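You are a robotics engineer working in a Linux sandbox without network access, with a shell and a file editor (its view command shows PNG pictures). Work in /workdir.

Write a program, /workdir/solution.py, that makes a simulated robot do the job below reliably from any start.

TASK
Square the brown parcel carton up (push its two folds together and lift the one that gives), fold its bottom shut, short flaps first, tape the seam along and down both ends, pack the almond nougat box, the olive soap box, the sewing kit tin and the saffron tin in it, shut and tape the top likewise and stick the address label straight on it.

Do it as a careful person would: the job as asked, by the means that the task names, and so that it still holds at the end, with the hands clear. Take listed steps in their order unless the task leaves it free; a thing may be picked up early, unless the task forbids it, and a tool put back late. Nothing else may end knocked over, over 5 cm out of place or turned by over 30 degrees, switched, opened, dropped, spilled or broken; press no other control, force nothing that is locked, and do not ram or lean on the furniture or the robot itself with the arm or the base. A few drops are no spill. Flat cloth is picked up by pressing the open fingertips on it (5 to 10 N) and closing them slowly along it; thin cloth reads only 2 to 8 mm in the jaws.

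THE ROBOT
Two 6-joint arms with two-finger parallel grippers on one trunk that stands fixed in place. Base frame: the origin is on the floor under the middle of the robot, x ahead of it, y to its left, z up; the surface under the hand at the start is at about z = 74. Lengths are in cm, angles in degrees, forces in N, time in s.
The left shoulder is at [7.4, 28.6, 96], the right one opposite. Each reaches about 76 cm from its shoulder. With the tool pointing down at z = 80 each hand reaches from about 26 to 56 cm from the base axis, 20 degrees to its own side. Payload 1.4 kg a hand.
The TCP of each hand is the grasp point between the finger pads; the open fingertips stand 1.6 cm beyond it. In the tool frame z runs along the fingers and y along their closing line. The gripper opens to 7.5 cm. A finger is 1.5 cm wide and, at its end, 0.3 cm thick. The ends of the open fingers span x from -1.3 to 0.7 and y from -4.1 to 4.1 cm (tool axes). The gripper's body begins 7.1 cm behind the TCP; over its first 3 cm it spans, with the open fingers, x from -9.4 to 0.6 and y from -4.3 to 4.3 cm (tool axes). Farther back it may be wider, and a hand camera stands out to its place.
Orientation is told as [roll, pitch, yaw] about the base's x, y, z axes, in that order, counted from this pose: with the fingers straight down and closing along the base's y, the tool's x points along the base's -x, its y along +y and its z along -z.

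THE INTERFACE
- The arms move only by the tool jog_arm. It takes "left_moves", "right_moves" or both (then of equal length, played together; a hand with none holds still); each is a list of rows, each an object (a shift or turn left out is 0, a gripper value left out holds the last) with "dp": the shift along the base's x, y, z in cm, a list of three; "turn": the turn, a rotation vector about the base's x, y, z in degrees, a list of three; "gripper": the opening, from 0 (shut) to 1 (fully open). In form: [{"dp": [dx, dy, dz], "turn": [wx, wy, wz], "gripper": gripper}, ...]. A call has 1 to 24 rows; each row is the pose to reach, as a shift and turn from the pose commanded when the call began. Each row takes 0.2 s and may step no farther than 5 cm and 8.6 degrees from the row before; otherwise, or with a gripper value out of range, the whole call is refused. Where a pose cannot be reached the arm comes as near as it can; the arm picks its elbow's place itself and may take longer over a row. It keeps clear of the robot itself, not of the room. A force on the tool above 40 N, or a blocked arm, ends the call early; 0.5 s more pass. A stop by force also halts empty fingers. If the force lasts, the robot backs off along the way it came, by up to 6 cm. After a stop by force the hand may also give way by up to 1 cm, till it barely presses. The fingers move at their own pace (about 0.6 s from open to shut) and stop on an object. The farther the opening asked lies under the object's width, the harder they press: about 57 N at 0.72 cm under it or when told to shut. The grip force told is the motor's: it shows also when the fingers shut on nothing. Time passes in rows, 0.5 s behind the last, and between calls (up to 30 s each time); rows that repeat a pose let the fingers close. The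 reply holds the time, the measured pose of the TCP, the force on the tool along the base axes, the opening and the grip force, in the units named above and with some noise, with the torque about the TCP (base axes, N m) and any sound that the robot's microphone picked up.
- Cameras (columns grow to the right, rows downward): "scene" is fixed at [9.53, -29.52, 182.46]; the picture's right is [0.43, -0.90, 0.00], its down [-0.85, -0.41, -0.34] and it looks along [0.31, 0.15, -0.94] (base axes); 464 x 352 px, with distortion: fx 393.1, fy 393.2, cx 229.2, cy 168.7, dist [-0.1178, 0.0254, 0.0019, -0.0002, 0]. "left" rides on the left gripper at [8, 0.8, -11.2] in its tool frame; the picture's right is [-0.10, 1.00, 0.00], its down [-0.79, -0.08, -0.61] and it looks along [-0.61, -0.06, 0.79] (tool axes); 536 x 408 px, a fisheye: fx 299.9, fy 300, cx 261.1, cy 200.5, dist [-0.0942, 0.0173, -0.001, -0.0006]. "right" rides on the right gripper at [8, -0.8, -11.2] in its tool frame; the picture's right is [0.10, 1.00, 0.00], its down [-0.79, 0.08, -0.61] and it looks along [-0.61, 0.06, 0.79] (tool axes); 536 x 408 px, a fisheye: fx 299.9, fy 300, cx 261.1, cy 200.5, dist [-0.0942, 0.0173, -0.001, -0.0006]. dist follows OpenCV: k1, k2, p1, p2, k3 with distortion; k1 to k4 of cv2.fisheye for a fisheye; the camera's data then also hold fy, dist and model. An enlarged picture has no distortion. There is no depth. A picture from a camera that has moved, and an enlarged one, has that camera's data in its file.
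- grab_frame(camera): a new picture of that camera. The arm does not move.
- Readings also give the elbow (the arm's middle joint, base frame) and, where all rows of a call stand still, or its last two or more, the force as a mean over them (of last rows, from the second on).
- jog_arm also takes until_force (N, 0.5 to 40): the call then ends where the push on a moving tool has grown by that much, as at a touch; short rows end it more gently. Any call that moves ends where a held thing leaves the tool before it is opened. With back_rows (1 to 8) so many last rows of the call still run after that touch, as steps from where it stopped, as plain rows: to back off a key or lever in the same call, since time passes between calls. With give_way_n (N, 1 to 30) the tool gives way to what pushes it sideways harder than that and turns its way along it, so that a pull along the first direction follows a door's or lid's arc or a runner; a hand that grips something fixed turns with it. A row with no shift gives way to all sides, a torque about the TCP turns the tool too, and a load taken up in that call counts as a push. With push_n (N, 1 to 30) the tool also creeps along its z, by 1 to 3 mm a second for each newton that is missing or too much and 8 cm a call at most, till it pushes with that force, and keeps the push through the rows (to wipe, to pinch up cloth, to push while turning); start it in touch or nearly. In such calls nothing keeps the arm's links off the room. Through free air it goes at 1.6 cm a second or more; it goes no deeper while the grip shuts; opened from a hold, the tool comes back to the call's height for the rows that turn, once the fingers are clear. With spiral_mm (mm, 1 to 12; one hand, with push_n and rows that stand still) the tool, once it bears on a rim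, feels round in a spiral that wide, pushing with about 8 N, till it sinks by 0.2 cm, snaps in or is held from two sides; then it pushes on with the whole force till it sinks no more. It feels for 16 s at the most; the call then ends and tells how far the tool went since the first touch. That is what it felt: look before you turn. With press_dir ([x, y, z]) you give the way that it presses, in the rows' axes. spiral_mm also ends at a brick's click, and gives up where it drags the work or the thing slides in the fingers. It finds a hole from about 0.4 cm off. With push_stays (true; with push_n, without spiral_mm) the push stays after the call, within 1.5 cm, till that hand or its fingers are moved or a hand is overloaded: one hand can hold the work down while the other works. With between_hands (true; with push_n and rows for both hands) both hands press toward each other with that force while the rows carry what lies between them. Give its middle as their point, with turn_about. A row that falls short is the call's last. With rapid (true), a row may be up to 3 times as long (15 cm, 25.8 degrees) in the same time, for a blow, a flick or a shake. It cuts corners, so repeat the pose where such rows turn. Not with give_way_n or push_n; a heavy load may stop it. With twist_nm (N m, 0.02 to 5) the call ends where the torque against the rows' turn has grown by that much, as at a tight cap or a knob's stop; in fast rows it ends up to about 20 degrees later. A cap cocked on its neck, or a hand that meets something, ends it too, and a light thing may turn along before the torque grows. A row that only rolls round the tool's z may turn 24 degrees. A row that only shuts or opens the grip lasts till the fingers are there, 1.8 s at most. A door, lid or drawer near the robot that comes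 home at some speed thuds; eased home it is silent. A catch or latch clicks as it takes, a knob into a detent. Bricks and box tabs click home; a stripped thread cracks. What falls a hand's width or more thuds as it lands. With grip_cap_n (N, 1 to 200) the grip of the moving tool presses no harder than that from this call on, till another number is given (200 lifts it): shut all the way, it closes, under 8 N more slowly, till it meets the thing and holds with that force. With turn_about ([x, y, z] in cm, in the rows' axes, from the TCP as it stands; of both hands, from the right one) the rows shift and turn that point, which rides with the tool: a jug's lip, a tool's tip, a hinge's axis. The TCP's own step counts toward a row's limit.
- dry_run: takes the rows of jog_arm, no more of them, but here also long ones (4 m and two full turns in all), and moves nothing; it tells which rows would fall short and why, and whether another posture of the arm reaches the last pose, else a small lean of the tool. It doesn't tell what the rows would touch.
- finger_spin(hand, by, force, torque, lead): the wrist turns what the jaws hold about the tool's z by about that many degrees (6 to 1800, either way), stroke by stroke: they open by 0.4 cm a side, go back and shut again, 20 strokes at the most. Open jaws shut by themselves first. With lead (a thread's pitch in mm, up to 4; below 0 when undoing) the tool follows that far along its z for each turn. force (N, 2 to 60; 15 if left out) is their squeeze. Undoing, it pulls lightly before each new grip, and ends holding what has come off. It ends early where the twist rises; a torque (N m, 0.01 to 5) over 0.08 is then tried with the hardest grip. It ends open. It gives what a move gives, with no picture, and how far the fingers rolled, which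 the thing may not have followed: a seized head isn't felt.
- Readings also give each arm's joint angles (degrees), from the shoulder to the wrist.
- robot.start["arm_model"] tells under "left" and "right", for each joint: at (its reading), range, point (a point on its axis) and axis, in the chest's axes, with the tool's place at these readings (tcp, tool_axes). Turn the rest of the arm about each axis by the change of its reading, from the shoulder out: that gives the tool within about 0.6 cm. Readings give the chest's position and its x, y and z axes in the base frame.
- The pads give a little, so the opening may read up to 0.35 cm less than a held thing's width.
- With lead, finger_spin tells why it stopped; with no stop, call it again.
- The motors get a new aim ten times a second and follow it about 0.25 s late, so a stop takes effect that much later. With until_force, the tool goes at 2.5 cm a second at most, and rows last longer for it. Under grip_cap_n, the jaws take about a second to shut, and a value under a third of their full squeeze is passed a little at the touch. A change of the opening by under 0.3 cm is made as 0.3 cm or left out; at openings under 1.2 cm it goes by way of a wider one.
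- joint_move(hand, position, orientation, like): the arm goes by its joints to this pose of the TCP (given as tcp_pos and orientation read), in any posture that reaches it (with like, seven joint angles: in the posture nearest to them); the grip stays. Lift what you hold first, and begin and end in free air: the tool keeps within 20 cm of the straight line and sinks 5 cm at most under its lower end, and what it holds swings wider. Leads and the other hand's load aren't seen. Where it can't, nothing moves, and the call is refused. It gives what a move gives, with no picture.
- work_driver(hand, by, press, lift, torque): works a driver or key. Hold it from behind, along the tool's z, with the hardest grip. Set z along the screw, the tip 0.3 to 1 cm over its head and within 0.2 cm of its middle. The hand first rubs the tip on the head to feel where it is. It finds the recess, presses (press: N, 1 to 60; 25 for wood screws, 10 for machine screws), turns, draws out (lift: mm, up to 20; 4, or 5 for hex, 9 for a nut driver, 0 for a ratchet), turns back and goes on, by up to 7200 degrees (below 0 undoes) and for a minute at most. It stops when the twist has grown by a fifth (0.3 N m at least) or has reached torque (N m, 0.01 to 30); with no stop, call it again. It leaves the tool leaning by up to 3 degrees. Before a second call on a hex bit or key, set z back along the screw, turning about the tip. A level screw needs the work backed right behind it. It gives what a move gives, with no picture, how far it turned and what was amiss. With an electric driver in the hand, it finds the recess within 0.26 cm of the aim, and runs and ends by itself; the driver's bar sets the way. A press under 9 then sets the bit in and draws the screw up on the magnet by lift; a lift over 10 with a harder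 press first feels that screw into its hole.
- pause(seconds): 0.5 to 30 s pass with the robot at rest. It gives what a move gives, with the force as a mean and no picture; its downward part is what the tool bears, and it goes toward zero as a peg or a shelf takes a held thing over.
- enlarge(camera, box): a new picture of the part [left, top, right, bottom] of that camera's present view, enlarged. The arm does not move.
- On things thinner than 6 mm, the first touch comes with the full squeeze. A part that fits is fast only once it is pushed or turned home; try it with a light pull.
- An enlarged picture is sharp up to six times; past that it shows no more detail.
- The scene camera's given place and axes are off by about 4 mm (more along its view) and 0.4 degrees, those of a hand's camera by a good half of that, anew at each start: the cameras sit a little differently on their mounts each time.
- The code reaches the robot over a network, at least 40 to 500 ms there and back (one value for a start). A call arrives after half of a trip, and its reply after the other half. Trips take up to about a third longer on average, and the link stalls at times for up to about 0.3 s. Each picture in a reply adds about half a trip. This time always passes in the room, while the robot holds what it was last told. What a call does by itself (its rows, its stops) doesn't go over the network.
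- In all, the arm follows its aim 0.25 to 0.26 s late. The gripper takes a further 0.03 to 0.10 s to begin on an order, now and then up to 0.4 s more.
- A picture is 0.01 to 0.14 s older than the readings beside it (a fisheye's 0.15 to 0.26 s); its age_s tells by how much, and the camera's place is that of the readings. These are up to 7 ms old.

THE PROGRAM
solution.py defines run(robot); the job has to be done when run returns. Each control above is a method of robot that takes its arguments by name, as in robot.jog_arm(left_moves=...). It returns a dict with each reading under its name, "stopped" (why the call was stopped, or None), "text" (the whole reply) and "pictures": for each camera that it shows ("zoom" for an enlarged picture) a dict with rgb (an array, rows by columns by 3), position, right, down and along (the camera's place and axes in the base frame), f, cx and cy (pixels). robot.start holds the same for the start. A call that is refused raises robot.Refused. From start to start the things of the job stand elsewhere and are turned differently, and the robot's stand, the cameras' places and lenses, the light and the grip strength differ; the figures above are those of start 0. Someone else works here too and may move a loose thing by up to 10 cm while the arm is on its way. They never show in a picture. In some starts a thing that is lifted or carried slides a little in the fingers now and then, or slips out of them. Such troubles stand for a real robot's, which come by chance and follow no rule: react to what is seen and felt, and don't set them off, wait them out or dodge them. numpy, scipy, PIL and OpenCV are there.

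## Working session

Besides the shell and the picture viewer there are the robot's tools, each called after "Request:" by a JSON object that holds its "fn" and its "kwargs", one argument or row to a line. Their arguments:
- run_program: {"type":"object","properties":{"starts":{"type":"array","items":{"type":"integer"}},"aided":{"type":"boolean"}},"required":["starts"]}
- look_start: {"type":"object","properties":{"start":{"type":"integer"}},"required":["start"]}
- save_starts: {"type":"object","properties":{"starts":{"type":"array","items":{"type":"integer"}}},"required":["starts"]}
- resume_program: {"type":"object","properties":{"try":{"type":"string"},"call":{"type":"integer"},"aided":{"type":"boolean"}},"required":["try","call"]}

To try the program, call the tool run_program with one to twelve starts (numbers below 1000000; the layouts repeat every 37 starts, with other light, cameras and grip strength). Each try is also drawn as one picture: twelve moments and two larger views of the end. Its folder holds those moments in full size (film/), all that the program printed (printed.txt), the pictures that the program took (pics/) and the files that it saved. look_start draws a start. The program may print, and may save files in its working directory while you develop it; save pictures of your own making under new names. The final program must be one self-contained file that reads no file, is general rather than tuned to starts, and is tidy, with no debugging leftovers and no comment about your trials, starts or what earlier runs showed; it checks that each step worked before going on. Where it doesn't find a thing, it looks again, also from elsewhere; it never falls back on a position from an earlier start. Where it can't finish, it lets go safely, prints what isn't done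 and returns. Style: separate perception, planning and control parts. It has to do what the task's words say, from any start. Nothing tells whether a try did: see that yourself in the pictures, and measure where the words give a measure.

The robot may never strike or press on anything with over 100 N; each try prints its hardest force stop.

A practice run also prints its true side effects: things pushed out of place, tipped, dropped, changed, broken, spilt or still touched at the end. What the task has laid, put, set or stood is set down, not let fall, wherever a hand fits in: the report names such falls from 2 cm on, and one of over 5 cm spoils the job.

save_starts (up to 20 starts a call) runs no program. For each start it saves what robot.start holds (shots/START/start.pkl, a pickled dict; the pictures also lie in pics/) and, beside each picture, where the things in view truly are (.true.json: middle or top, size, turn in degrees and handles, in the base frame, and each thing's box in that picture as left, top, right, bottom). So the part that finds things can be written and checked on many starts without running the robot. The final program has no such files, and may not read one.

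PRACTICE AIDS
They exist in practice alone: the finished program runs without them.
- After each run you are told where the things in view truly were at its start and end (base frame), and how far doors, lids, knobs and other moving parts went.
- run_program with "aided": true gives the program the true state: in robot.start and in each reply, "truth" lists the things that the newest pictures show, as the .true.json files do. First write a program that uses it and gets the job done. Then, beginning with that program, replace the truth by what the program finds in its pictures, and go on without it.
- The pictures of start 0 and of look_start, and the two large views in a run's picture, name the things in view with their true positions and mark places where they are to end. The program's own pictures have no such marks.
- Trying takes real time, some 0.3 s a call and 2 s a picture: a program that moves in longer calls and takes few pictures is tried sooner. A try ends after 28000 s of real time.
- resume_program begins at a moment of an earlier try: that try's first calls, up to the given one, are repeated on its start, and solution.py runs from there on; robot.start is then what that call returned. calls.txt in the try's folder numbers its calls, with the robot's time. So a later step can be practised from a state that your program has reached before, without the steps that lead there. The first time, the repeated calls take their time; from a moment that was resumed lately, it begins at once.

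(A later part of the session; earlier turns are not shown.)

Request:
{"fn": "run_program", "kwargs": {
  "starts": [7,0,4,8,9,22],
  "aided": true
}}

```text
start 7: the program ran to its end; ended at 232 s after 74 calls; force stops 0; side effects: parcel left bottom is still touched; picture: runs/130_start7/film.png
truly, at the start (base frame, cm): brown parcel carton middle [46.0, 4.5, 74.2], turned -90.0 degrees; almond nougat box middle [60.4, -43.7, 75.3], turned -1.0 degrees; brown parcel carton inside top [41.5, 4.5, 82.8], turned -90.0 degrees; olive soap box middle [39.0, -31.2, 75.7], turned -88.0 degrees; sewing kit tin middle [51.2, -30.5, 75.2], turned -71.0 degrees; saffron tin middle [36.4, -46.7, 75.2], turned -98.0 degrees; address label middle [50.5, 42.5, 81.5], turned -90.0 degrees; drawer front panel middle [38.3, -70.0, 77.6], turned -90.0 degrees; softener insert middle [42.5, -53.6, 75.9], turned -87.0 degrees; label feeder middle [53.1, 42.5, 77.7], turned -90.0 degrees; liquid detergent gate middle [55.0, -54.0, 76.8], turned -85.0 degrees; red tape gun middle [49.4, 26.5, 76.9], turned 0.0 degrees; soap drawer body middle [54.6, -70.0, 76.4], turned -90.0 degrees; bleach insert middle [41.5, -85.9, 75.9], turned -94.0 degrees; brown parcel carton left bottom flap middle [37.0, 8.0, 74.9], turned to 0.0 degrees (shut 90.0, open 0.0); brown parcel carton left wall middle [46.0, 8.0, 74.9], turned to 2.0 degrees (shut 90.0, open 0.0)
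truly, at the end (base frame, cm): brown parcel carton middle [57.6, 20.6, 105.0], turned -109.0 degrees; almond nougat box middle [60.4, -43.7, 75.3], turned -1.0 degrees; olive soap box middle [39.0, -31.2, 75.7], turned -88.0 degrees; sewing kit tin middle [51.2, -30.5, 75.2], turned -71.0 degrees; saffron tin middle [36.4, -46.7, 75.2], turned -98.0 degrees; address label middle [50.5, 42.5, 81.5], turned -90.0 degrees; brown parcel carton left bottom flap middle [55.0, 32.6, 117.6], turned to 4.1 degrees (shut 90.0, open 0.0); brown parcel carton left wall middle [63.4, 30.4, 115.2], turned to 93.3 degrees (shut 90.0, open 0.0); brown parcel carton front bottom flap middle [48.9, 23.2, 107.3], turned to -1.3 degrees (shut 90.0, open 0.0); brown parcel carton back bottom flap middle [52.7, 20.0, 124.2], turned to -1.2 degrees (shut 90.0, open 0.0); brown parcel carton back wall middle [61.4, 17.5, 121.6], turned to 86.7 degrees (shut 90.0, open 0.0); brown parcel carton left top flap middle [71.7, 27.9, 112.9], turned to 1.5 degrees (shut 90.0, open 0.0); brown parcel carton right bottom flap middle [47.4, 10.4, 113.7], turned to 4.3 degrees (shut 90.0, open 0.0); brown parcel carton front top flap middle [66.2, 18.1, 102.4], turned to -1.3 degrees (shut 90.0, open 0.0); brown parcel carton back top flap middle [70.1, 15.0, 119.0], turned to 1.5 degrees (shut 90.0, open 0.0); brown parcel carton right wall middle [55.6, 7.7, 111.3], turned to 93.3 degrees (shut 90.0, open 0.0)
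truly, parts that move: brown parcel carton left bottom flap turns from 90 (shut) to 0 (open) degrees: 0 at the start, 0 to 23.4 on the way, 4.1 at the end; brown parcel carton left wall turns from 90 (shut) to 0 (open) degrees: 2 at the start, 2 to 135 on the way, 93.3 at the end; brown parcel carton front bottom flap turns from 90 (shut) to 0 (open) degrees: 0 at the start, -14.1 to 1.2 on the way, -1.3 at the end; brown parcel carton right wall turns from 90 (shut) to 0 (open) degrees: 2 at the start, 2 to 135 on the way, 93.3 at the end; brown parcel carton right bottom flap turns from 90 (shut) to 0 (open) degrees: -0 at the start, -0.5 to 8.4 on the way, 4.3 at the end; brown parcel carton back wall turns from 90 (shut) to 0 (open) degrees: 178 at the start, 45 to 178 on the way, 86.7 at the end; brown parcel carton left top flap turns from 90 (shut) to 0 (open) degrees: 0 at the start, 0 to 4.6 on the way, 1.5 at the end; brown parcel carton back bottom flap turns from 90 (shut) to 0 (open) degrees: 0 at the start, -7.9 to 2.1 on the way, -1.2 at the end
FAILED tape the bottom Failure('the tape gun is not in the hand')

start 0: the program ran to its end; ended at 970 s after 372 calls; force stops 0; side effects: none; picture: runs/130_start0/film.png
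truly, at the start (base frame, cm): almond nougat box middle [30.5, -40.1, 75.3], turned 96.0 degrees; brown parcel carton inside top [31.8, 2.1, 82.8], turned -75.0 degrees; olive soap box middle [43.8, -31.6, 75.7], turned -84.0 degrees; sewing kit tin middle [55.1, -31.7, 75.2], turned -89.0 degrees; saffron tin middle [59.0, -43.3, 75.2], turned 84.0 degrees; address label middle [46.9, 41.8, 81.5], turned -83.0 degrees; brown parcel carton left bottom flap middle [26.6, 4.4, 74.9], turned to 0.0 degrees (shut 90.0, open 0.0); brown parcel carton front bottom flap middle [27.1, 0.9, 74.2], turned to 0.0 degrees (shut 90.0, open 0.0); brown parcel carton left wall middle [35.2, 6.7, 74.9], turned to 2.0 degrees (shut 90.0, open 0.0); brown parcel carton left top flap middle [43.9, 9.0, 74.9], turned to 0.0 degrees (shut 90.0, open 0.0); softener insert middle [37.5, -53.6, 75.9], turned -87.0 degrees; brown parcel carton back bottom flap middle [31.4, -15.5, 75.2], turned to 0.0 degrees (shut 90.0, open 0.0); brown parcel carton front top flap middle [45.2, 5.7, 74.2], turned to 0.0 degrees (shut 90.0, open 0.0); brown parcel carton back wall middle [40.5, -13.1, 75.2], turned to 178.0 degrees (shut 90.0, open 0.0); drawer front panel middle [33.3, -70.0, 77.6], turned -90.0 degrees; brown parcel carton right bottom flap middle [32.7, -18.8, 74.5], turned to -0.0 degrees (shut 90.0, open 0.0)
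truly, at the end (base frame, cm): brown parcel carton middle [50.9, 5.8, 79.2], turned -88.0 degrees; address label middle [38.6, 4.3, 84.5], turned -169.0 degrees; brown parcel carton left top flap middle [42.1, 13.0, 83.9], turned to 89.9 degrees (shut 90.0, open 0.0); brown parcel carton left wall middle [41.7, 17.3, 79.2], turned to 87.7 degrees (shut 90.0, open 0.0); softener insert middle [37.5, -53.6, 75.9], turned -87.0 degrees; brown parcel carton back top flap middle [37.9, 4.6, 84.3], turned to 90.2 degrees (shut 90.0, open 0.0); drawer front panel middle [33.3, -70.0, 77.6], turned -90.0 degrees; brown parcel carton back wall middle [33.6, 4.4, 79.2], turned to 92.3 degrees (shut 90.0, open 0.0); brown parcel carton front top flap middle [46.6, 5.6, 84.3], turned to 90.2 degrees (shut 90.0, open 0.0); brown parcel carton left bottom flap middle [42.1, 13.0, 74.5], turned to 89.7 degrees (shut 90.0, open 0.0); red tape gun middle [48.7, 24.5, 76.9], turned -2.0 degrees; label feeder middle [49.6, 42.1, 77.7], turned -82.0 degrees; liquid detergent gate middle [50.0, -54.0, 76.8], turned -85.0 degrees; brown parcel carton right top flap middle [42.4, -2.8, 83.1], turned to 100.3 degrees (shut 90.0, open 0.0)
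truly, parts that move: brown parcel carton left bottom flap turns from 90 (shut) to 0 (open) degrees: 0 at the start, 0 to 148.3 on the way, 89.7 at the end; brown parcel carton front bottom flap turns from 90 (shut) to 0 (open) degrees: 0 at the start, -1.3 to 90.3 on the way, 90 at the end; brown parcel carton left wall turns from 90 (shut) to 0 (open) degrees: 2 at the start, 2 to 135 on the way, 87.7 at the end; brown parcel carton left top flap turns from 90 (shut) to 0 (open) degrees: 0 at the start, -0.1 to 111.9 on the way, 89.9 at the end; brown parcel carton back bottom flap turns from 90 (shut) to 0 (open) degrees: 0 at the start, -6.5 to 90.4 on the way, 90 at the end; brown parcel carton front top flap turns from 90 (shut) to 0 (open) degrees: 0 at the start, -3.8 to 90.3 on the way, 90.2 at the end; brown parcel carton back wall turns from 90 (shut) to 0 (open) degrees: 178 at the start, 45 to 178 on the way, 92.3 at the end; brown parcel carton right bottom flap turns from 90 (shut) to 0 (open) degrees: -0 at the start, -0 to 159.2 on the way, 89.7 at the end

start 4: the program ran to its end; ended at 18 s after 12 calls; force stops 0; side effects: none; picture: runs/130_start4/film.png
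truly, at the start (base frame, cm): almond nougat box middle [46.7, -52.8, 75.3], turned 112.0 degrees; brown parcel carton inside top [30.1, -5.7, 82.8], turned -106.0 degrees; olive soap box middle [35.0, -48.8, 75.7], turned 1.0 degrees; sewing kit tin middle [24.9, -42.7, 75.2], turned 164.0 degrees; saffron tin middle [53.7, -35.8, 75.2], turned -25.0 degrees; address label middle [50.4, 31.7, 81.5], turned -70.0 degrees; brown parcel carton left bottom flap middle [26.7, -1.1, 74.9], turned to 0.0 degrees (shut 90.0, open 0.0); brown parcel carton back top flap middle [38.8, -25.8, 75.2], turned to 0.0 degrees (shut 90.0, open 0.0); brown parcel carton front bottom flap middle [25.4, -4.3, 74.2], turned to 0.0 degrees (shut 90.0, open 0.0); brown parcel carton left wall middle [35.4, -3.5, 74.9], turned to 2.0 degrees (shut 90.0, open 0.0); brown parcel carton back wall middle [29.8, -23.2, 75.2], turned to 178.0 degrees (shut 90.0, open 0.0); brown parcel carton left top flap middle [44.0, -6.0, 74.9], turned to 0.0 degrees (shut 90.0, open 0.0); red tape gun middle [40.0, 14.9, 76.9], turned -2.0 degrees; brown parcel carton back bottom flap middle [20.7, -20.7, 75.2], turned to 0.0 degrees (shut 90.0, open 0.0); brown parcel carton front top flap middle [43.4, -9.5, 74.2], turned to 0.0 degrees (shut 90.0, open 0.0); softener insert middle [32.5, -63.6, 75.9], turned -87.0 degrees
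truly, at the end (base frame, cm): brown parcel carton middle [34.1, -13.0, 74.2], turned -115.0 degrees; almond nougat box middle [46.7, -52.8, 75.3], turned 112.0 degrees; brown parcel carton inside top [30.0, -11.1, 82.9], turned -115.0 degrees; olive soap box middle [34.9, -49.0, 75.7], turned 2.0 degrees; sewing kit tin middle [23.4, -45.1, 75.2], turned 157.0 degrees; saffron tin middle [53.7, -35.8, 75.2], turned -25.0 degrees; address label middle [50.4, 31.7, 81.5], turned -70.0 degrees; brown parcel carton left top flap middle [43.7, -13.5, 74.9], turned to -0.7 degrees (shut 90.0, open 0.0); brown parcel carton left wall middle [35.5, -9.8, 74.9], turned to 2.0 degrees (shut 90.0, open 0.0); brown parcel carton back top flap middle [35.5, -32.3, 75.1], turned to 0.3 degrees (shut 90.0, open 0.0); brown parcel carton front top flap middle [42.6, -16.9, 74.2], turned to 0.7 degrees (shut 90.0, open 0.0); brown parcel carton left bottom flap middle [27.3, -6.0, 74.9], turned to -0.9 degrees (shut 90.0, open 0.0); brown parcel carton back wall middle [27.0, -28.4, 75.2], turned to 178.0 degrees (shut 90.0, open 0.0); brown parcel carton front bottom flap middle [25.5, -9.1, 74.3], turned to 1.1 degrees (shut 90.0, open 0.0); red tape gun middle [40.0, 14.9, 76.9], turned -2.0 degrees; carton leaflet middle [67.5, -1.6, 87.3], turned -89.0 degrees
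truly, parts that move: brown parcel carton left bottom flap turns from 90 (shut) to 0 (open) degrees: 0 at the start, -0.9 to 0 on the way, -0.9 at the end; brown parcel carton back top flap turns from 90 (shut) to 0 (open) degrees: 0 at the start, 0 to 0.3 on the way, 0.3 at the end; brown parcel carton front bottom flap turns from 90 (shut) to 0 (open) degrees: 0 at the start, 0 to 1.1 on the way, 1.1 at the end; brown parcel carton left wall turns from 90 (shut) to 0 (open) degrees: 2 at the start, 2 to 2 on the way, 2 at the end; brown parcel carton back wall turns from 90 (shut) to 0 (open) degrees: 178 at the start, 178 to 178 on the way, 178 at the end; brown parcel carton left top flap turns from 90 (shut) to 0 (open) degrees: 0 at the start, -0.7 to 0 on the way, -0.7 at the end; brown parcel carton back bottom flap turns from 90 (shut) to 0 (open) degrees: 0 at the start, 0 to 0 on the way, 0 at the end; brown parcel carton front top flap turns from 90 (shut) to 0 (open) degrees: 0 at the start, 0 to 0.7 on the way, 0.7 at the end
FAILED square the carton up Failure('the flat carton does not give')

start 8: the program ran to its end; ended at 206 s after 61 calls; force stops 0; side effects: none; picture: runs/130_start8/film.png
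truly, at the start (base frame, cm): almond nougat box middle [45.5, -51.7, 75.3], turned 177.0 degrees; brown parcel carton inside top [41.8, -2.2, 82.8], turned -98.0 degrees; olive soap box middle [50.3, -40.0, 75.7], turned 107.0 degrees; sewing kit tin middle [68.9, -39.1, 75.2], turned 77.0 degrees; saffron tin middle [66.0, -27.7, 75.2], turned 113.0 degrees; address label middle [55.6, 33.1, 81.5], turned -90.0 degrees; brown parcel carton left bottom flap middle [37.8, 1.9, 74.9], turned to 0.0 degrees (shut 90.0, open 0.0); brown parcel carton back bottom flap middle [34.7, -18.4, 75.2], turned to 0.0 degrees (shut 90.0, open 0.0); brown parcel carton front bottom flap middle [36.9, -1.5, 74.2], turned to 0.0 degrees (shut 90.0, open 0.0); brown parcel carton back wall middle [44.0, -19.6, 75.2], turned to 178.0 degrees (shut 90.0, open 0.0); brown parcel carton left wall middle [46.7, 0.7, 74.9], turned to 2.0 degrees (shut 90.0, open 0.0); brown parcel carton back top flap middle [53.3, -20.9, 75.2], turned to 0.0 degrees (shut 90.0, open 0.0); brown parcel carton left top flap middle [55.6, -0.5, 74.9], turned to 0.0 degrees (shut 90.0, open 0.0); brown parcel carton front top flap middle [55.6, -4.0, 74.2], turned to 0.0 degrees (shut 90.0, open 0.0); red tape gun middle [54.8, 17.5, 76.9], turned 0.0 degrees
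truly, at the end (base frame, cm): brown parcel carton middle [41.2, -8.2, 74.2], turned -90.0 degrees; almond nougat box middle [45.5, -51.7, 75.3], turned 177.0 degrees; olive soap box middle [50.3, -40.0, 75.7], turned 107.0 degrees; sewing kit tin middle [68.9, -39.1, 75.2], turned 77.0 degrees; saffron tin middle [66.0, -27.7, 75.2], turned 113.0 degrees; address label middle [55.6, 33.1, 81.5], turned -90.0 degrees; brown parcel carton left bottom flap middle [32.1, 4.4, 82.8], turned to -0.0 degrees (shut 90.0, open 0.0); brown parcel carton left wall middle [41.1, 4.5, 82.8], turned to 93.2 degrees (shut 90.0, open 0.0); brown parcel carton right bottom flap middle [32.3, -19.9, 82.8], turned to -0.0 degrees (shut 90.0, open 0.0); brown parcel carton back bottom flap middle [31.8, -7.3, 91.6], turned to -1.0 degrees (shut 90.0, open 0.0); brown parcel carton back wall middle [41.2, -7.2, 91.5], turned to 86.8 degrees (shut 90.0, open 0.0); brown parcel carton left top flap middle [50.1, 4.6, 82.8], turned to -0.1 degrees (shut 90.0, open 0.0); brown parcel carton right wall middle [41.3, -19.9, 82.9], turned to 93.2 degrees (shut 90.0, open 0.0); softener insert middle [47.5, -63.6, 75.9], turned -87.0 degrees
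truly, parts that move: brown parcel carton left bottom flap turns from 90 (shut) to 0 (open) degrees: 0 at the start, 0 to 0 on the way, -0 at the end; brown parcel carton back bottom flap turns from 90 (shut) to 0 (open) degrees: 0 at the start, -3.5 to 0 on the way, -1 at the end; brown parcel carton front bottom flap turns from 90 (shut) to 0 (open) degrees: 0 at the start, 0 to 0.1 on the way, 0.1 at the end; brown parcel carton back wall turns from 90 (shut) to 0 (open) degrees: 178 at the start, 45 to 178 on the way, 86.8 at the end; brown parcel carton left wall turns from 90 (shut) to 0 (open) degrees: 2 at the start, 2 to 135 on the way, 93.2 at the end; brown parcel carton back top flap turns from 90 (shut) to 0 (open) degrees: 0 at the start, 0 to 0 on the way, 0 at the end; brown parcel carton left top flap turns from 90 (shut) to 0 (open) degrees: 0 at the start, -0.1 to 0 on the way, -0.1 at the end; brown parcel carton front top flap turns from 90 (shut) to 0 (open) degrees: 0 at the start, 0 to 0.3 on the way, 0.3 at the end
FAILED fold the bottom shut Failure('the carton does not stand up')

start 9: the program ran to its end; ended at 188 s after 65 calls; force stops 0; side effects: none; picture: runs/130_start9/film.png
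truly, at the start (base frame, cm): brown parcel carton middle [43.9, -1.9, 74.2], turned -86.0 degrees; almond nougat box middle [34.4, -49.7, 75.3], turned 109.0 degrees; brown parcel carton inside top [39.4, -2.2, 82.8], turned -86.0 degrees; olive soap box middle [52.8, -48.6, 75.7], turned -166.0 degrees; sewing kit tin middle [40.9, -35.6, 75.2], turned -76.0 degrees; saffron tin middle [62.1, -41.5, 75.2], turned -94.0 degrees; address label middle [46.7, 39.0, 81.5], turned -98.0 degrees; brown parcel carton back bottom flap middle [35.7, -19.5, 75.2], turned to 0.0 degrees (shut 90.0, open 0.0); brown parcel carton back wall middle [45.1, -18.8, 75.2], turned to 178.0 degrees (shut 90.0, open 0.0); label feeder middle [49.3, 38.6, 77.7], turned -98.0 degrees; brown parcel carton front bottom flap middle [34.5, -2.5, 74.2], turned to 0.0 degrees (shut 90.0, open 0.0); brown parcel carton back top flap middle [54.5, -18.1, 75.2], turned to 0.0 degrees (shut 90.0, open 0.0); red tape gun middle [47.7, 20.4, 76.9], turned -2.0 degrees; brown parcel carton left bottom flap middle [34.7, 1.0, 74.9], turned to 0.0 degrees (shut 90.0, open 0.0); brown parcel carton left wall middle [43.6, 1.6, 74.9], turned to 2.0 degrees (shut 90.0, open 0.0); brown parcel carton front top flap middle [53.3, -1.2, 74.2], turned to 0.0 degrees (shut 90.0, open 0.0)
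truly, at the end (base frame, cm): brown parcel carton middle [43.7, -5.6, 74.2], turned -85.0 degrees; almond nougat box middle [34.4, -49.7, 75.3], turned 109.0 degrees; brown parcel carton inside top [39.3, -6.0, 82.8], turned -85.0 degrees; olive soap box middle [52.8, -48.6, 75.7], turned -166.0 degrees; sewing kit tin middle [40.9, -35.6, 75.2], turned -76.0 degrees; saffron tin middle [62.1, -41.5, 75.2], turned -94.0 degrees; address label middle [46.7, 39.0, 81.5], turned -98.0 degrees; brown parcel carton left bottom flap middle [33.7, 6.4, 82.8], turned to -1.2 degrees (shut 90.0, open 0.0); brown parcel carton left wall middle [42.7, 7.1, 82.8], turned to 93.6 degrees (shut 90.0, open 0.0); softener insert middle [42.5, -58.6, 75.9], turned -87.0 degrees; brown parcel carton back bottom flap middle [34.4, -5.3, 90.7], turned to 11.1 degrees (shut 90.0, open 0.0); brown parcel carton right bottom flap middle [35.7, -18.0, 82.8], turned to -0.1 degrees (shut 90.0, open 0.0); label feeder middle [49.3, 38.6, 77.7], turned -98.0 degrees; red tape gun middle [47.7, 20.4, 76.9], turned -2.0 degrees; brown parcel carton back wall middle [43.6, -4.5, 91.5], turned to 86.4 degrees (shut 90.0, open 0.0); drawer front panel middle [38.3, -75.0, 77.6], turned -90.0 degrees
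truly, parts that move: brown parcel carton back bottom flap turns from 90 (shut) to 0 (open) degrees: 0 at the start, 0 to 37.5 on the way, 11.1 at the end; brown parcel carton back wall turns from 90 (shut) to 0 (open) degrees: 178 at the start, 45 to 178 on the way, 86.4 at the end; brown parcel carton front bottom flap turns from 90 (shut) to 0 (open) degrees: 0 at the start, 0 to 4.4 on the way, 1.1 at the end; brown parcel carton back top flap turns from 90 (shut) to 0 (open) degrees: 0 at the start, -0.1 to 0 on the way, 0 at the end; brown parcel carton left bottom flap turns from 90 (shut) to 0 (open) degrees: 0 at the start, -1.2 to 0 on the way, -1.2 at the end; brown parcel carton left wall turns from 90 (shut) to 0 (open) degrees: 2 at the start, 2 to 135 on the way, 93.6 at the end; brown parcel carton front top flap turns from 90 (shut) to 0 (open) degrees: 0 at the start, 0 to 0.4 on the way, 0.4 at the end; brown parcel carton right bottom flap turns from 90 (shut) to 0 (open) degrees: -0 at the start, -0.1 to -0 on the way, -0.1 at the end
FAILED fold the bottom shut Failure('the carton does not stand up')

start 22: the program ran to its end; ended at 376 s after 161 calls; force stops 0; side effects: parcel left bottom is still touched; picture: runs/130_start22/film.png
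truly, at the start (base frame, cm): almond nougat box middle [21.7, -51.0, 75.3], turned -176.0 degrees; brown parcel carton inside top [33.4, -0.5, 82.8], turned -82.0 degrees; olive soap box middle [34.6, -35.3, 75.7], turned 50.0 degrees; sewing kit tin middle [55.5, -34.3, 75.2], turned -117.0 degrees; saffron tin middle [41.5, -45.6, 75.2], turned -112.0 degrees; address label middle [32.8, 36.0, 81.5], turned -89.0 degrees; brown parcel carton left bottom flap middle [28.4, 2.3, 74.9], turned to 0.0 degrees (shut 90.0, open 0.0); brown parcel carton front bottom flap middle [28.5, -1.2, 74.2], turned to 0.0 degrees (shut 90.0, open 0.0); brown parcel carton left wall middle [37.3, 3.5, 74.9], turned to 2.0 degrees (shut 90.0, open 0.0); brown parcel carton back bottom flap middle [30.7, -18.0, 75.2], turned to 0.0 degrees (shut 90.0, open 0.0); brown parcel carton back wall middle [40.0, -16.8, 75.2], turned to 178.0 degrees (shut 90.0, open 0.0); brown parcel carton left top flap middle [46.2, 4.7, 74.9], turned to 0.0 degrees (shut 90.0, open 0.0); brown parcel carton front top flap middle [47.1, 1.3, 74.2], turned to 0.0 degrees (shut 90.0, open 0.0); red tape gun middle [36.3, 21.6, 76.9], turned 1.0 degrees; brown parcel carton back top flap middle [49.3, -15.6, 75.2], turned to 0.0 degrees (shut 90.0, open 0.0); softener insert middle [32.5, -58.6, 75.9], turned -87.0 degrees
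truly, at the end (base frame, cm): brown parcel carton middle [27.8, -48.0, 79.7], turned -47.0 degrees; almond nougat box middle [21.7, -51.0, 75.3], turned -176.0 degrees; brown parcel carton inside top [26.2, -50.5, 89.0], turned -47.0 degrees; olive soap box middle [28.1, -37.4, 75.7], turned 49.0 degrees; sewing kit tin middle [55.5, -34.3, 75.2], turned -117.0 degrees; saffron tin middle [41.4, -46.0, 75.2], turned -113.0 degrees; address label middle [32.8, 36.0, 81.5], turned -88.0 degrees; brown parcel carton left wall middle [25.6, -44.6, 83.9], turned to 25.0 degrees (shut 90.0, open 0.0); brown parcel carton left top flap middle [32.0, -38.5, 82.3], turned to -0.0 degrees (shut 90.0, open 0.0); brown parcel carton back bottom flap middle [32.9, -65.2, 87.6], turned to -1.2 degrees (shut 90.0, open 0.0); brown parcel carton back wall middle [39.6, -58.9, 85.8], turned to 155.0 degrees (shut 90.0, open 0.0); brown parcel carton right bottom flap middle [35.3, -68.4, 83.3], turned to 2.5 degrees (shut 90.0, open 0.0); brown parcel carton left bottom flap middle [19.2, -50.7, 85.5], turned to 1.0 degrees (shut 90.0, open 0.0); brown parcel carton front top flap middle [34.5, -41.7, 78.1], turned to 1.4 degrees (shut 90.0, open 0.0); brown parcel carton front bottom flap middle [21.1, -54.4, 81.3], turned to -0.4 degrees (shut 90.0, open 0.0); brown parcel carton back top flap middle [46.3, -52.6, 84.1], turned to 0.5 degrees (shut 90.0, open 0.0)
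truly, parts that move: brown parcel carton left bottom flap turns from 90 (shut) to 0 (open) degrees: 0 at the start, -0.4 to 12.5 on the way, 1 at the end; brown parcel carton front bottom flap turns from 90 (shut) to 0 (open) degrees: 0 at the start, -7 to 1.8 on the way, -0.4 at the end; brown parcel carton left wall turns from 90 (shut) to 0 (open) degrees: 2 at the start, 2 to 135 on the way, 25 at the end; brown parcel carton back bottom flap turns from 90 (shut) to 0 (open) degrees: 0 at the start, -3.5 to 1.8 on the way, -1.2 at the end; brown parcel carton back wall turns from 90 (shut) to 0 (open) degrees: 178 at the start, 45 to 178 on the way, 155 at the end; brown parcel carton left top flap turns from 90 (shut) to 0 (open) degrees: 0 at the start, -0.1 to 1.2 on the way, -0 at the end; brown parcel carton front top flap turns from 90 (shut) to 0 (open) degrees: 0 at the start, -0.5 to 1.4 on the way, 1.4 at the end; brown parcel carton back top flap turns from 90 (shut) to 0 (open) degrees: 0 at the start, -1.4 to 1.3 on the way, 0.5 at the end
FAILED turn the carton over Failure('an arm cannot get to where it is needed')
```

```bash
cd /workdir; for s in 0 7 4 8 9 22; do echo "#### $s"; cut -c1-210 runs/130_start$s/log.txt | grep -v '^    \|^  File\|\^\^'; done
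```

```text
#### 0
== 0 look the table over [0] t0
layout 0 0.0
== 1 square the carton up [5] t5
  flat [38.35 -4.95] 15 moved [0. 0.]
  [21] square_up/carton box [40.79 -0.19  1.15  0.  ] moved [-0.2  2.   1.1] corner 93.5 tilt 0 dz -0.0 {'left': 0, 'far': 0} 
== 2 fold the bottom shut [21] t67
  [34] stand_at/carton box [ 42.57   3.6  -49.06  90.  ] moved [ 0.6  1.6 -3.1] corner 89.1 tilt 90 dz -0.1 {'near': 0, 'left': 0, 'right': 0} 
  [49] fold_bottom/carton box [ 42.35   3.12 -52.33  90.  ] moved [-0.2 -0.5 -3.3] corner 87.8 tilt 90 dz -0.1 {'near': -1, 'left': 90, 'right': 97} 
  [62] fold_long_flaps/carton box [ 41.98   3.44 -52.48  90.  ] moved [-0.4  0.3 -0.2] corner 87.7 tilt 90 dz -0.1 {'near': 53, 'left': 90, 'right': 96, 'far': 53} 
== 3 tape the bottom [62] t218
  [64] gun [44.6 26.6 76.9] moved [0. 0.]
  [76] grip [-8.06 -1.22 -0.2 ] [-0.1 -4.5 -3. ] 2.18
  [78] (0, 0, 0, 0, 0, 9) s -0.5 n 0.2 z 11.9 g 4 side 4 | read s 0.2 n -0.3 z 10.0 g -0 side -1 | box [-0.  -0.  -0.2] [53, 53]
  [82] grip [-8.59 -0.71  0.04] [-0.2 -4.6 -4.2] 2.18
  [84] (-11.350000000000001, 0, 0, -43, 0, 8) s -12.6 n 0.0 z 9.4 g -39 side 3 | read s -11.1 n 0.1 z 9.5 g -44 side 0 | box [-0.1  0.1 -0.2] [53, 53]
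  [88] grip [-9.56 -0.97  0.24] [-0.2 -5.8 -4.5] 2.18
  [90] (-12.350000000000001, -3, -90, -43, 0, 2.5) s -15.4 n -0.7 z 2.4 g -43 side -1 | read s -15.8 n -0.0 z 3.2 g -43 side -0 | box [-0.1  0.1 -0.2] [53, 53]
  [92] (-12.350000000000001, 5.5, -90, -43, 0, 2.5) s -15.8 n -0.5 z -6.0 g -42 side -1 | read s -16.1 n 0.0 z -5.1 g -43 side -0 | box [-0.1  0.1 -0.2] [53, 53]
  [97] (-12.350000000000001, 0.5, -90, -43, 5) s -13.7 n -1.1 z -2.3 g -42 side -1 | read s -13.3 n -0.4 z -1.2 g -44 side -1 | box [-0.  -0.1 -0.2] [89, 90] rip
  [99] (-11.3, 0, 0, -32, 6) s -11.3 n -0.7 z 1.1 g -34 side 0 | read s -11.3 n -0.0 z 1.5 g -34 side 0 | box [-0.  -0.2 -0.2] [90, 90] rip rip
  [101] (-3, 0, 0, -22, 6) s -4.3 n -0.1 z 1.1 g -21 side 1 | read s -4.1 n 0.5 z 1.3 g -21 side 1 | box [-0.  -0.2 -0.2] [90, 90] rip rip
  [105] (3, 0, 0, 5, 6) s 2.1 n -0.4 z 1.1 g 5 side -0 | read s 2.5 n -0.4 z 0.8 g 5 side -1 | box [-0.  -0.2 -0.2] [90, 90] rip rip
  [107] (9, 0, 0, 36, 6) s 8.4 n -0.7 z 1.1 g 36 side -2 | read s 8.5 n -0.8 z 0.5 g 36 side -2 | box [-0.  -0.2 -0.2] [90, 90] rip rip rip
  [109] (11.750000000000002, 0, 0, 45, 5) s 11.3 n -0.0 z 1.1 g 45 side -1 | read s 11.2 n -0.3 z 0.6 g 46 side -2 | box [-0.1 -0.1 -0. ] [90, 90] rip
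  [111] (12.350000000000001, -1.5, 90, 47, 0, 2) s 15.8 n 0.8 z 1.5 g 46 side -0 | read s 15.6 n 0.3 z 1.1 g 47 side -0 | box [-0.  -0.2 -0.2] [90, 90]
  [113] (12.350000000000001, 3.2, 90, 47, 0, 2) s 15.9 n 0.9 z -2.8 g 46 side 0 | read s 15.7 n 0.5 z -3.1 g 47 side -0 | box [-0.1 -0.1 -0. ] [90, 90]
  [115] (12.350000000000001, 3.2, 90, 47, 0, 2) s 15.7 n 0.3 z -3.3 g 46 side -0 | read s 15.7 n 0.0 z -3.5 g 47 side -0 | box [-0.1 -0.1 -0. ] [90, 90]
  [117] (12.350000000000001, 5.5, 90, 47, 5) s 13.6 n -0.1 z -4.6 g 48 side -2 | read s 12.4 n -0.6 z -5.0 g 49 side -1 | box [ 0.6  0.  -1.5] [90, 90] rip
  HEARD 118 roll/roll snap
  [119] (12.350000000000001, -9, 90, 15, 0, 2.5) s 17.3 n 0.4 z 9.0 g 14 side -0 | read s 16.3 n 0.1 z 8.9 g 15 side 0 | box [ 0.7  0.  -1.7] [90, 90] snap
  [121] (-8, 0, 0, -8, 0, 7) s -6.9 n -1.3 z 7.7 g -9 side -1 | read s -7.5 n -0.5 z 7.9 g -9 side -1 | box [ 0.7  0.  -1.7] [90, 90]
  [135] tape_seam/carton box [ 42.54   3.48 -53.96  90.  ] moved [ 0.6  0.  -1.5] corner 87.7 tilt 90 dz -0.1 {'near': 90, 'left': 90, 'right': 96, 'far': 90} 
== 4 turn the carton over [139] t367
  [148] lay_down/carton box [ 46.87   3.33 -27.33   0.  ] moved [ 0.3 -0.2 -0.4] corner 87.7 tilt 0 dz 0.0 {'far': 0, 'left': 0, 'right': 0, 'near': 1} {}
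  route lacks right schedule/route 1.2 3
  [161] stand_at/carton box [ 42.75   3.52 -50.67  90.  ] moved [ 0.7  1.5 -1.7] corner 90 tilt 90 dz -0.4 {'near': 1, 'left': 0, 'right': 0} {'near': 90}
== 5 pack the almond nougat box [161] t429
  [163] almond nougat box [ 30.5 -40.1  75.3] moved [0. 0.]
  [173] packed [('nougat', [-5.1, 2.1, -3.4], 0)]
== 6 pack the olive soap box [173] t458
  [176] olive soap box [ 43.8 -31.6  75.7] moved [0. 0.]
  [185] packed [('nougat', [-5.1, 2.1, -3.4], 0), ('soap', [3.2, 1.6, -3.1], 3)]
== 7 pack the sewing kit tin [185] t488
  [188] sewing kit tin [ 55.1 -31.7  75.2] moved [0. 0.]
  [196] packed [('nougat', [-5.1, 2.1, -3.4], 0), ('soap', [3.2, 1.6, -3.1], 3), ('kit', [-4.4, 1.6, -0.9], 0)]
== 8 pack the saffron tin [196] t514
  [198] saffron tin [ 59.  -43.3  75.2] moved [0. 0.]
  [206] packed [('nougat', [-5.1, 2.1, -3.4], 0), ('soap', [3.2, 1.6, -3.1], 3), ('kit', [-4.4, 1.6, -0.9], 0), ('tin', [3.3, 2.6, -0.1], 3)]
== 9 fold the top shut [206] t540
  [210] fold_top/carton box [ 42.44   3.93 -50.89  90.  ] moved [-0.3  0.4 -0.2] corner 90 tilt 90 dz -0.4 {'near': 1, 'left': 0, 'right': 0} {'near': 90}
  [225] fold_top/carton box [ 42.49   3.96 -51.29  90.  ] moved [ 0.   0.  -0.4] corner 87.7 tilt 90 dz -0.2 {'left': 111, 'far': 0, 'near': 0, 'right': 101} {'left': 90, 'far': 90, 'near': 90}
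  [238] fold_top/carton box [ 42.97   3.67 -54.31  90.  ] moved [ 0.5 -0.3 -3. ] corner 87.7 tilt 90 dz -0.2 {'left': 109, 'near': 0, 'far': 22, 'right': 100} {'left': 90, 'near': 90, 'far': 90}
  [251] fold_top/carton box [ 41.97   5.69 -50.91  90.  ] moved [-1.   2.   3.4] corner 90 tilt 90 dz -0.4 {'near': 24, 'left': 88, 'right': 100, 'far': 17} {'near': 90}
  [260] fold_long_flaps/carton box [ 41.97   5.69 -50.91  90.  ] moved [0. 0. 0.] corner 90 tilt 90 dz -0.4 {'near': 53, 'left': 89, 'right': 100, 'far': 53} {'near': 90}
== 10 tape the top [260] t714
  [262] gun [46.7 25.7 76.9] moved [2.3 3. ]
  [264] gun [46.7 25.7 76.9] moved [0. 0.]
  [275] grip [-8.25 -1.36 -0.09] [-0.3 -8.  -3.8] 2.18
  [277] (0, 0, 0, 0, 0, 9) s -0.3 n -1.6 z 11.2 g 4 side 0 | read s 0.3 n -0.3 z 9.9 g -1 side -1 | box [ 0.4 -0.1 -1.2] [53, 53]
  [281] grip [-9.21 -0.88  0.05] [-0.3 -8.6 -4.4] 2.18
  [283] (-11.350000000000001, 0, 0, -43, 0, 8) s -12.0 n -2.3 z 8.8 g -39 side 0 | read s -11.2 n 0.1 z 9.2 g -43 side 0 | box [ 0.4 -0.2 -1.2] [53, 53]
  [287] grip [-10.08  -0.97   0.23] [-0.4 -9.6 -4.2] 2.18
  [289] (-12.350000000000001, -3, -90, -43, 0, 2.5) s -14.9 n -1.2 z 2.3 g -43 side -0 | read s -15.9 n 0.1 z 3.1 g -43 side -0 | box [ 0.4 -0.2 -1.5] [53, 53]
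  [291] (-12.350000000000001, 5.5, -90, -43, 0, 2.5) s -15.2 n -1.1 z -6.0 g -43 side 0 | read s -16.1 n 0.1 z -5.2 g -43 side -0 | box [ 0.4 -0.2 -1.5] [53, 53]
  [296] (-12.350000000000001, 0.5, -90, -43, 5) s -13.5 n -1.4 z -2.1 g -42 side 1 | read s -13.7 n -0.2 z -1.0 g -43 side 0 | box [ 0.4 -0.2 -1.3] [90, 90]
  [298] (-11.3, 0, 0, -32, 6) s -10.7 n -1.2 z 0.9 g -34 side 1 | read s -11.4 n -0.0 z 1.2 g -34 side 0 | box [ 0.4 -0.2 -1.3] [90, 90] rip
  [300] (-3, 0, 0, -22, 6) s -3.6 n -0.7 z 0.9 g -21 side 0 | read s -3.9 n 0.2 z 1.1 g -21 side 1 | box [ 0.4 -0.2 -1.3] [90, 90] rip rip
  [304] (3, 0, 0, 5, 6) s 2.8 n -0.5 z 0.8 g 5 side -0 | read s 2.7 n -0.5 z 0.6 g 5 side -1 | box [ 0.4 -0.2 -1.3] [90, 90] rip rip
  [306] (9, 0, 0, 36, 6) s 8.8 n -0.3 z 0.9 g 36 side -2 | read s 8.5 n -0.7 z 0.4 g 36 side -2 | box [ 0.4 -0.2 -1.3] [90, 90] rip rip rip
  [308] (11.750000000000002, 0, 0, 45, 5) s 11.5 n 0.3 z 0.9 g 45 side -2 | read s 11.3 n -0.1 z 0.5 g 45 side -1 | box [ 0.4 -0.2 -1.3] [90, 90] rip
  [310] (12.350000000000001, -1.5, 90, 47, 0, 2) s 16.1 n 0.8 z 1.3 g 46 side -1 | read s 15.6 n 0.4 z 1.1 g 47 side -0 | box [ 0.4 -0.2 -1.3] [90, 90]
  [312] (12.350000000000001, 3.2, 90, 47, 0, 2) s 16.3 n 1.0 z -3.2 g 45 side -1 | read s 15.8 n 0.7 z -3.2 g 46 side 0 | box [ 0.4 -0.2 -1.3] [90, 90]
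  [314] (12.350000000000001, 3.2, 90, 47, 0, 2) s 16.1 n 0.5 z -3.5 g 46 side -0 | read s 15.7 n 0.0 z -3.6 g 47 side -0 | box [ 0.4 -0.2 -1.3] [90, 90]
  [316] (12.350000000000001, 5.5, 90, 47, 5) s 13.6 n 0.2 z -5.0 g 47 side -1 | read s 12.7 n -0.4 z -5.2 g 48 side -1 | box [ 0.4 -0.2 -1.3] [90, 90] rip
  HEARD 317 roll/roll rip, snap
  [318] (12.350000000000001, -9, 90, 15, 0, 2.5) s 17.0 n 0.3 z 8.7 g 14 side 0 | read s 16.2 n -0.1 z 8.6 g 15 side -0 | box [ 0.4 -0.2 -1.3] [90, 90] rip snap
  [320] (-8, 0, 0, -8, 0, 7) s -7.3 n -1.1 z 7.8 g -9 side -1 | read s -7.8 n -0.2 z 8.0 g -8 side -0 | box [ 0.4 -0.2 -1.3] [90, 90]
  [334] tape_seam/carton box [ 42.17   4.4  -53.57  90.  ] moved [ 0.2 -1.3 -2.7] corner 87.7 tilt 90 dz -0.4 {'near': 90, 'right': 100, 'left': 90, 'far': 90} {'near': 90}
== 11 stick the label on [338] t864
  [346] turn_parcel/carton box [42.25  5.1   3.43 90.  ] moved [0.1 0.7 3.4] corner 87.7 tilt 90 dz -0.5 {'left': 90, 'near': 90, 'far': 90, 'right': 100} {}
  [348] label [46.9 41.8 81.5] moved [0. 0.]
  [372] stick_label/carton box [42.3   5.11  3.66 90.  ] moved [0.  0.  0.2] corner 87.7 tilt 90 dz -0.4 {'left': 90, 'near': 90, 'far': 90, 'right': 100} {'left': 90}
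  label [-3.7 -0.6  5.1] yaw 7 tilt 0
== done [372] t970
#### 7
== 0 look the table over [0] t0
layout 7 0.0
== 1 square the carton up [5] t3
  flat [46. -4.] 0 moved [0. 0.]
  [21] square_up/carton box [41.49  0.68  0.57  0.  ] moved [0.5 2.9 0.6] corner 93.6 tilt 0 dz -0.0 {'left': 0, 'far': 0} 
== 2 fold the bottom shut [21] t62
  [35] stand_at/carton box [ 42.87   2.32 -47.23  90.  ] moved [ 0.9  0.3 -1.2] corner 88.9 tilt 90 dz -0.1 {'near': 0, 'left': 0, 'right': 0} 
  [49] fold_bottom/carton box [ 38.64  -0.28 -12.    90.  ] moved [-4.2 -2.6 35.2] corner 37.3 tilt 90 dz 0.0 {'left': 1, 'near': 0, 'far': -2} 
  [62] fold_long_flaps/carton box [ 35.7   13.4  -26.91  90.  ] moved [ -2.9  13.7 -14.9] corner 35.0 tilt 90 dz -0.0 {'near': 0, 'left': 0, 'far': -2, 'right': 4} 
== 3 tape the bottom [62] t202
  [65] gun [52.7 28.8 76.9] moved [ 4. 21.]
  [68] gun [52.7 28.8 76.9] moved [0. 0.]
FAILED 74 Traceback (most recent call last):
<run_path>.Failure: the tape gun is not in the hand

#### 4
== 0 look the table over [0] t0
layout 4 0.0
== 1 square the carton up [5] t4
  flat [ 32.08 -15.11] -16 moved [0. 0.]
FAILED 12 Traceback (most recent call last):
<run_path>.Failure: the flat carton does not give

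#### 8
== 0 look the table over [0] t0
layout 8 0.0
  unseen gun
== 1 square the carton up [5] t4
  flat [ 45.07 -11.24] -8 moved [0. 0.]
  [21] square_up/carton box [41.09 -7.77  1.15  0.  ] moved [0.1 1.4 1.1] corner 93.6 tilt 0 dz -0.0 {'left': 0, 'right': 0, 'far': 0} 
== 2 fold the bottom shut [21] t69
  [31] stand_at/carton box [41.17 -7.59  1.15  0.  ] moved [0.1 0.2 0. ] corner 93.4 tilt 0 dz -0.0 {'left': 0, 'right': 0, 'far': -1} 
  [41] stand_at/carton box [41.22 -7.59  1.15  0.  ] moved [0.1 0.  0. ] corner 93.3 tilt 0 dz -0.0 {'left': 0, 'right': 0, 'far': -1} 
  [51] stand_at/carton box [41.27 -7.62  0.57  0.  ] moved [ 0.  -0.  -0.6] corner 93.3 tilt 0 dz -0.0 {'left': 0, 'right': 0, 'far': -1} 
  [61] stand_at/carton box [41.37 -7.54  0.57  0.  ] moved [0.1 0.1 0. ] corner 93.2 tilt 0 dz -0.0 {'left': 0, 'right': 0, 'far': -1} 
FAILED 61 Traceback (most recent call last):
<run_path>.Failure: the carton does not stand up

#### 9
== 0 look the table over [0] t0
layout 9 0.0
== 1 square the carton up [5] t4
  flat [ 44.48 -10.37] 4 moved [0. 0.]
  [22] square_up/carton box [40.89 -5.42  0.57  0.  ] moved [-0.1  1.8  0.6] corner 93.6 tilt 0 dz -0.0 {'left': 0, 'far': 0, 'right': 0} 
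== 2 fold the bottom shut [22] t66
  SHORT 25 travel/true_up right row 2 (row 2: the arm would meet the robot's body; short by 0.4 cm and 1.0 degrees)
  SHORT 26 stand_at/carry right row 1 (row 1: the arm would meet the robot's body; short by 0.3 cm and 0.0 degrees)
  SHORT 30 park/travel right row 1 (row 1: the arm would meet the robot's body; short by 1.3 cm and 5.0 degrees)
  [34] stand_at/carton box [41.29 -5.62  1.15  0.  ] moved [ 0.4 -0.2  0.6] corner 91.9 tilt 0 dz 0.0 {'left': -1, 'right': 0, 'far': 16} 
  [45] stand_at/carton box [42.18 -5.24  2.29  0.  ] moved [0.9 0.4 1.1] corner 93.2 tilt 0 dz -0.0 {'left': -1, 'far': 11, 'right': 0} 
  [55] stand_at/carton box [42.96 -5.19  3.43  0.  ] moved [0.8 0.  1.1] corner 93.6 tilt 0 dz -0.0 {'left': -1, 'far': 11, 'right': 0} 
  [65] stand_at/carton box [43.74 -5.1   4.57  0.  ] moved [0.8 0.1 1.1] corner 93.6 tilt 0 dz -0.0 {'left': -1, 'far': 11, 'right': 0} 
FAILED 65 Traceback (most recent call last):
<run_path>.Failure: the carton does not stand up

#### 22
== 0 look the table over [0] t0
layout 22 0.0
== 1 square the carton up [5] t4
  flat [39.04 -8.29] 8 moved [0. 0.]
  [21] square_up/carton box [40.99 -4.67  1.15  0.  ] moved [-0.   1.5  1.1] corner 93.6 tilt 0 dz -0.0 {'left': 0, 'far': 0} 
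== 2 fold the bottom shut [21] t65
  [35] stand_at/carton box [ 41.56  -0.29 -39.98  90.  ] moved [ 1.6 -0.3  3. ] corner 87.9 tilt 90 dz -0.0 {'near': 0, 'left': 0} 
  [48] fold_bottom/carton box [40.75  3.61  5.52 90.  ] moved [-0.8  3.9 45.5] corner 35.7 tilt 90 dz 0.1 {'left': 0, 'near': 1} 
  [63] fold_long_flaps/carton box [40.47 10.48 32.38 90.  ] moved [-0.3  6.9 26.9] corner 37.3 tilt 90 dz 0.0 {'left': 0, 'near': 1, 'far': 0} 
== 3 tape the bottom [63] t213
  [66] gun [36.2 23.5 76.9] moved [1.9 4. ]
  [69] gun [36.2 23.5 76.9] moved [0. 0.]
  [82] grip [-10.21  -0.67  -0.01] [-0.  -4.1 -0.9] 2.18
  [84] (0, 0, 0, 0, 0, 9) s -7.4 n 2.2 z 10.3 g 11 side 5 | read s -4.9 n -0.2 z 10.0 g 11 side -0 | box [ 0.8 -3.7  2.9] [0, 0]
  [88] grip [-10.42  -0.73   0.03] [-0.  -4.4 -0.4] 2.18
  SHORT 89 roll/roll left  row 2 (row 2: joint 4 at its end (1 is at the shoulder); short by 2.1 cm and 4.0 degrees)
  [90] (-11.350000000000001, 0, 0, -43, 0, 8) s -7.6 n 2.4 z 9.6 g 7 side 5 | read s -5.1 n -0.1 z 9.3 g 7 side -0 | box [ 0.8 -3.7  2.9] [0, 0]
  [94] grip [-10.5   -0.84   0.  ] [-0.  -4.3 -0. ] 2.18
  SHORT 95 roll/roll left  row 2 (row 2: joint 4 at its end (1 is at the shoulder); short by 2.6 cm and 4.0 degrees)
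  [96] (-12.350000000000001, -3, -90, -43, 0, 2.5) s -8.6 n 2.6 z 8.4 g 4 side 4 | read s -4.9 n 0.8 z 8.6 g 4 side 4 | box [ 0.8 -3.7  2.9] [0, 0]
  SHORT 97 roll/roll left  row 3 (row 3: joint 4 at its end (1 is at the shoulder); short by 1.4 cm and 3.0 degrees)
  [98] (-12.350000000000001, 5.5, -90, -43, 0, 2.5) s -9.1 n 2.4 z 6.9 g -0 side 3 | read s -5.3 n 0.5 z 7.1 g -0 side 3 | box [ 0.8 -3.7  2.9] [0, 0]
  STOP 99 roll/roll stopped in row 15 (left hand): the arm was blocked (forearm on something outside); the commanded pose is now t
  [100] (-12.350000000000001, 5.5, -90, -43, 0, 2.5) s -14.5 n 5.5 z -7.0 g -18 side -3 | read s -9.0 n -1.1 z -5.2 g -22 side -2 | box [-0.7 -4.2  8.5] [0, 0]
  STOP 101 roll/roll stopped in row 4 (left hand): the arm was blocked (forearm on something outside); the commanded pose is now th
  [102] (-12.350000000000001, 5.5, -90, -43, 0, 2.5) s -20.3 n 3.5 z -12.1 g -8 side -5 | read s -14.1 n -3.8 z -12.3 g -11 side -8 | box [-1.  -5.8  2.9] [0, 0]
  STOP 105 _run_code/tape_seam stopped in row 15 (right hand): the arm was blocked (hand on something outside); the commanded pose is now the
  STOP 106 roll/roll stopped in row 3 (left hand): the arm was blocked; the commanded pose is now the measured one
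  [107] (-12.350000000000001, 0.5, -90, -43, 5) s -10.8 n -2.9 z -14.6 g -4 side -6 | read s -17.5 n -4.9 z -15.0 g -3 side -10 | box [-4.3  6.3 -4. ] [-1, -2]
  STOP 108 roll/roll stopped in row 4 (left hand): the arm was blocked; the commanded pose is now the measured one
  [109] (-11.3, 0, 0, -32, 6) s -10.7 n -3.0 z -15.0 g -5 side -6 | read s -17.5 n -4.9 z -15.4 g -3 side -10 | box [-4.3  6.3 -4. ] [-1, -2]
  [111] (-3, 0, 0, -22, 6) s -6.0 n 6.1 z -6.5 g -4 side -4 | read s -11.1 n 5.7 z -6.6 g -4 side -4 | box [-4.1  5.6 -5.7] [-2, -2]
  STOP 113 _run_code/tape_seam stopped in row 15 (right hand): the held thing left the tool; the commanded pose is now the measured one
  SHORT 114 roll/roll left  row 15 (row 15: the arm would meet the other arm; short by 0.7 cm and 1.0 degrees)
  [115] (3, 0, 0, 5, 6) s -4.5 n 7.6 z -4.5 g 12 side 7 | read s -5.8 n 2.9 z -5.1 g 13 side -5 | box [ 3.  -0.4 53.5] [0, -1]
  SHORT 116 roll/roll left  row 1 (row 1: the arm would meet the other arm; short by 0.9 cm and 1.0 degrees)
  [117] (9, 0, 0, 36, 6) s -4.5 n 7.6 z -4.5 g 12 side 7 | read s -5.8 n 2.9 z -5.1 g 13 side -5 | box [ 3.  -0.4 53.5] [0, -1]
  SHORT 118 roll/roll left  row 1 (row 1: the arm would meet the other arm; short by 1.0 cm and 1.0 degrees)
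  [119] (11.750000000000002, 0, 0, 45, 5) s -4.5 n 7.6 z -4.5 g 12 side 7 | read s -5.8 n 2.9 z -5.1 g 13 side -5 | box [ 3.  -0.4 53.5] [0, -1]
  SHORT 120 roll/roll left  row 1 (row 1: the arm would meet the other arm; short by 1.0 cm and 1.0 degrees)
  [121] (12.350000000000001, -1.5, 90, 47, 0, 2) s -4.5 n 7.6 z -4.5 g 12 side 7 | read s -5.7 n 2.9 z -5.1 g 13 side -5 | box [ 3.  -0.4 53.5] [0, -1]
  SHORT 122 roll/roll left  row 1 (row 1: the arm would meet the other arm; short by 1.4 cm and 2.0 degrees)
  [123] (12.350000000000001, 3.2, 90, 47, 0, 2) s -4.5 n 7.6 z -4.5 g 12 side 7 | read s -5.7 n 2.9 z -5.1 g 13 side -5 | box [ 3.  -0.4 53.5] [0, -1]
  SHORT 124 roll/roll left  row 1 (row 1: the arm would meet the other arm; short by 1.5 cm and 2.0 degrees)
  [125] (12.350000000000001, 3.2, 90, 47, 0, 2) s -4.5 n 7.6 z -4.5 g 12 side 7 | read s -5.7 n 2.9 z -5.1 g 13 side -5 | box [ 3.  -0.4 53.5] [0, -1]
  SHORT 126 roll/roll left  row 1 (row 1: the arm would meet the other arm; short by 1.6 cm and 2.0 degrees)
  [127] (12.350000000000001, 3.2, 90, 47, 0, 2) s -4.5 n 7.6 z -4.5 g 12 side 7 | read s -5.7 n 2.9 z -5.1 g 13 side -5 | box [ 3.  -0.4 53.5] [0, -1]
  SHORT 128 roll/roll left  row 1 (row 1: the arm would meet the other arm; short by 0.9 cm and 2.0 degrees)
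  [129] (12.350000000000001, 5.5, 90, 47, 5) s -4.5 n 7.6 z -4.5 g 12 side 7 | read s -5.7 n 2.9 z -5.1 g 13 side -5 | box [ 3.  -0.4 53.5] [0, -1]
  SHORT 130 roll/roll left  row 1 (row 1: the arm would meet the other arm; short by 0.7 cm and 4.0 degrees)
  [131] (12.350000000000001, -9, 90, 15, 0, 2.5) s -4.5 n 7.6 z -4.5 g 12 side 7 | read s -5.7 n 2.9 z -5.1 g 13 side -5 | box [ 3.  -0.5 53.5] [0, -1]
  SHORT 133 roll/roll left  row 10 (row 10: joint 6 at its end (1 is at the shoulder); short by 0.4 cm and 4.0 degrees)
  [134] (-8, 0, 0, -8, 0, 7) s -16.5 n 23.1 z 43.7 g 2 side 44 | read s -28.3 n 5.8 z 44.0 g 33 side 26 | box [ 2.6  0.6 48.3] [0, -1]
  HEARD 140 return_gun/travel thud
  STOP 140 return_gun/travel stopped in row 11 (left hand): the held thing left the tool; the commanded pose is now the measured one
  [154] tape_seam/carton box [ 34.61 -52.99  42.55   0.  ] moved [ -5.9 -63.5  10.2] corner 32.6 tilt 9 dz 3.3 {'left': 1, 'near': 0, 'far': -1, 'right': 3} 
== 4 turn the carton over [158] t367
  SHORT 159 lay_down/travel left  row 19 (row 19: the arm would meet the robot's body; short by 0.8 cm and 5.0 degrees)
  SHORT 160 lay_down/travel left  row 1 (row 1: the arm would meet the robot's body; short by 0.6 cm and 4.0 degrees)
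  SHORT 161 lay_down/travel left  row 1 (row 1: the arm would meet the robot's body; short by 0.7 cm and 4.0 degrees)
FAILED 161 Traceback (most recent call last):
<run_path>.Failure: an arm cannot get to where it is needed
```

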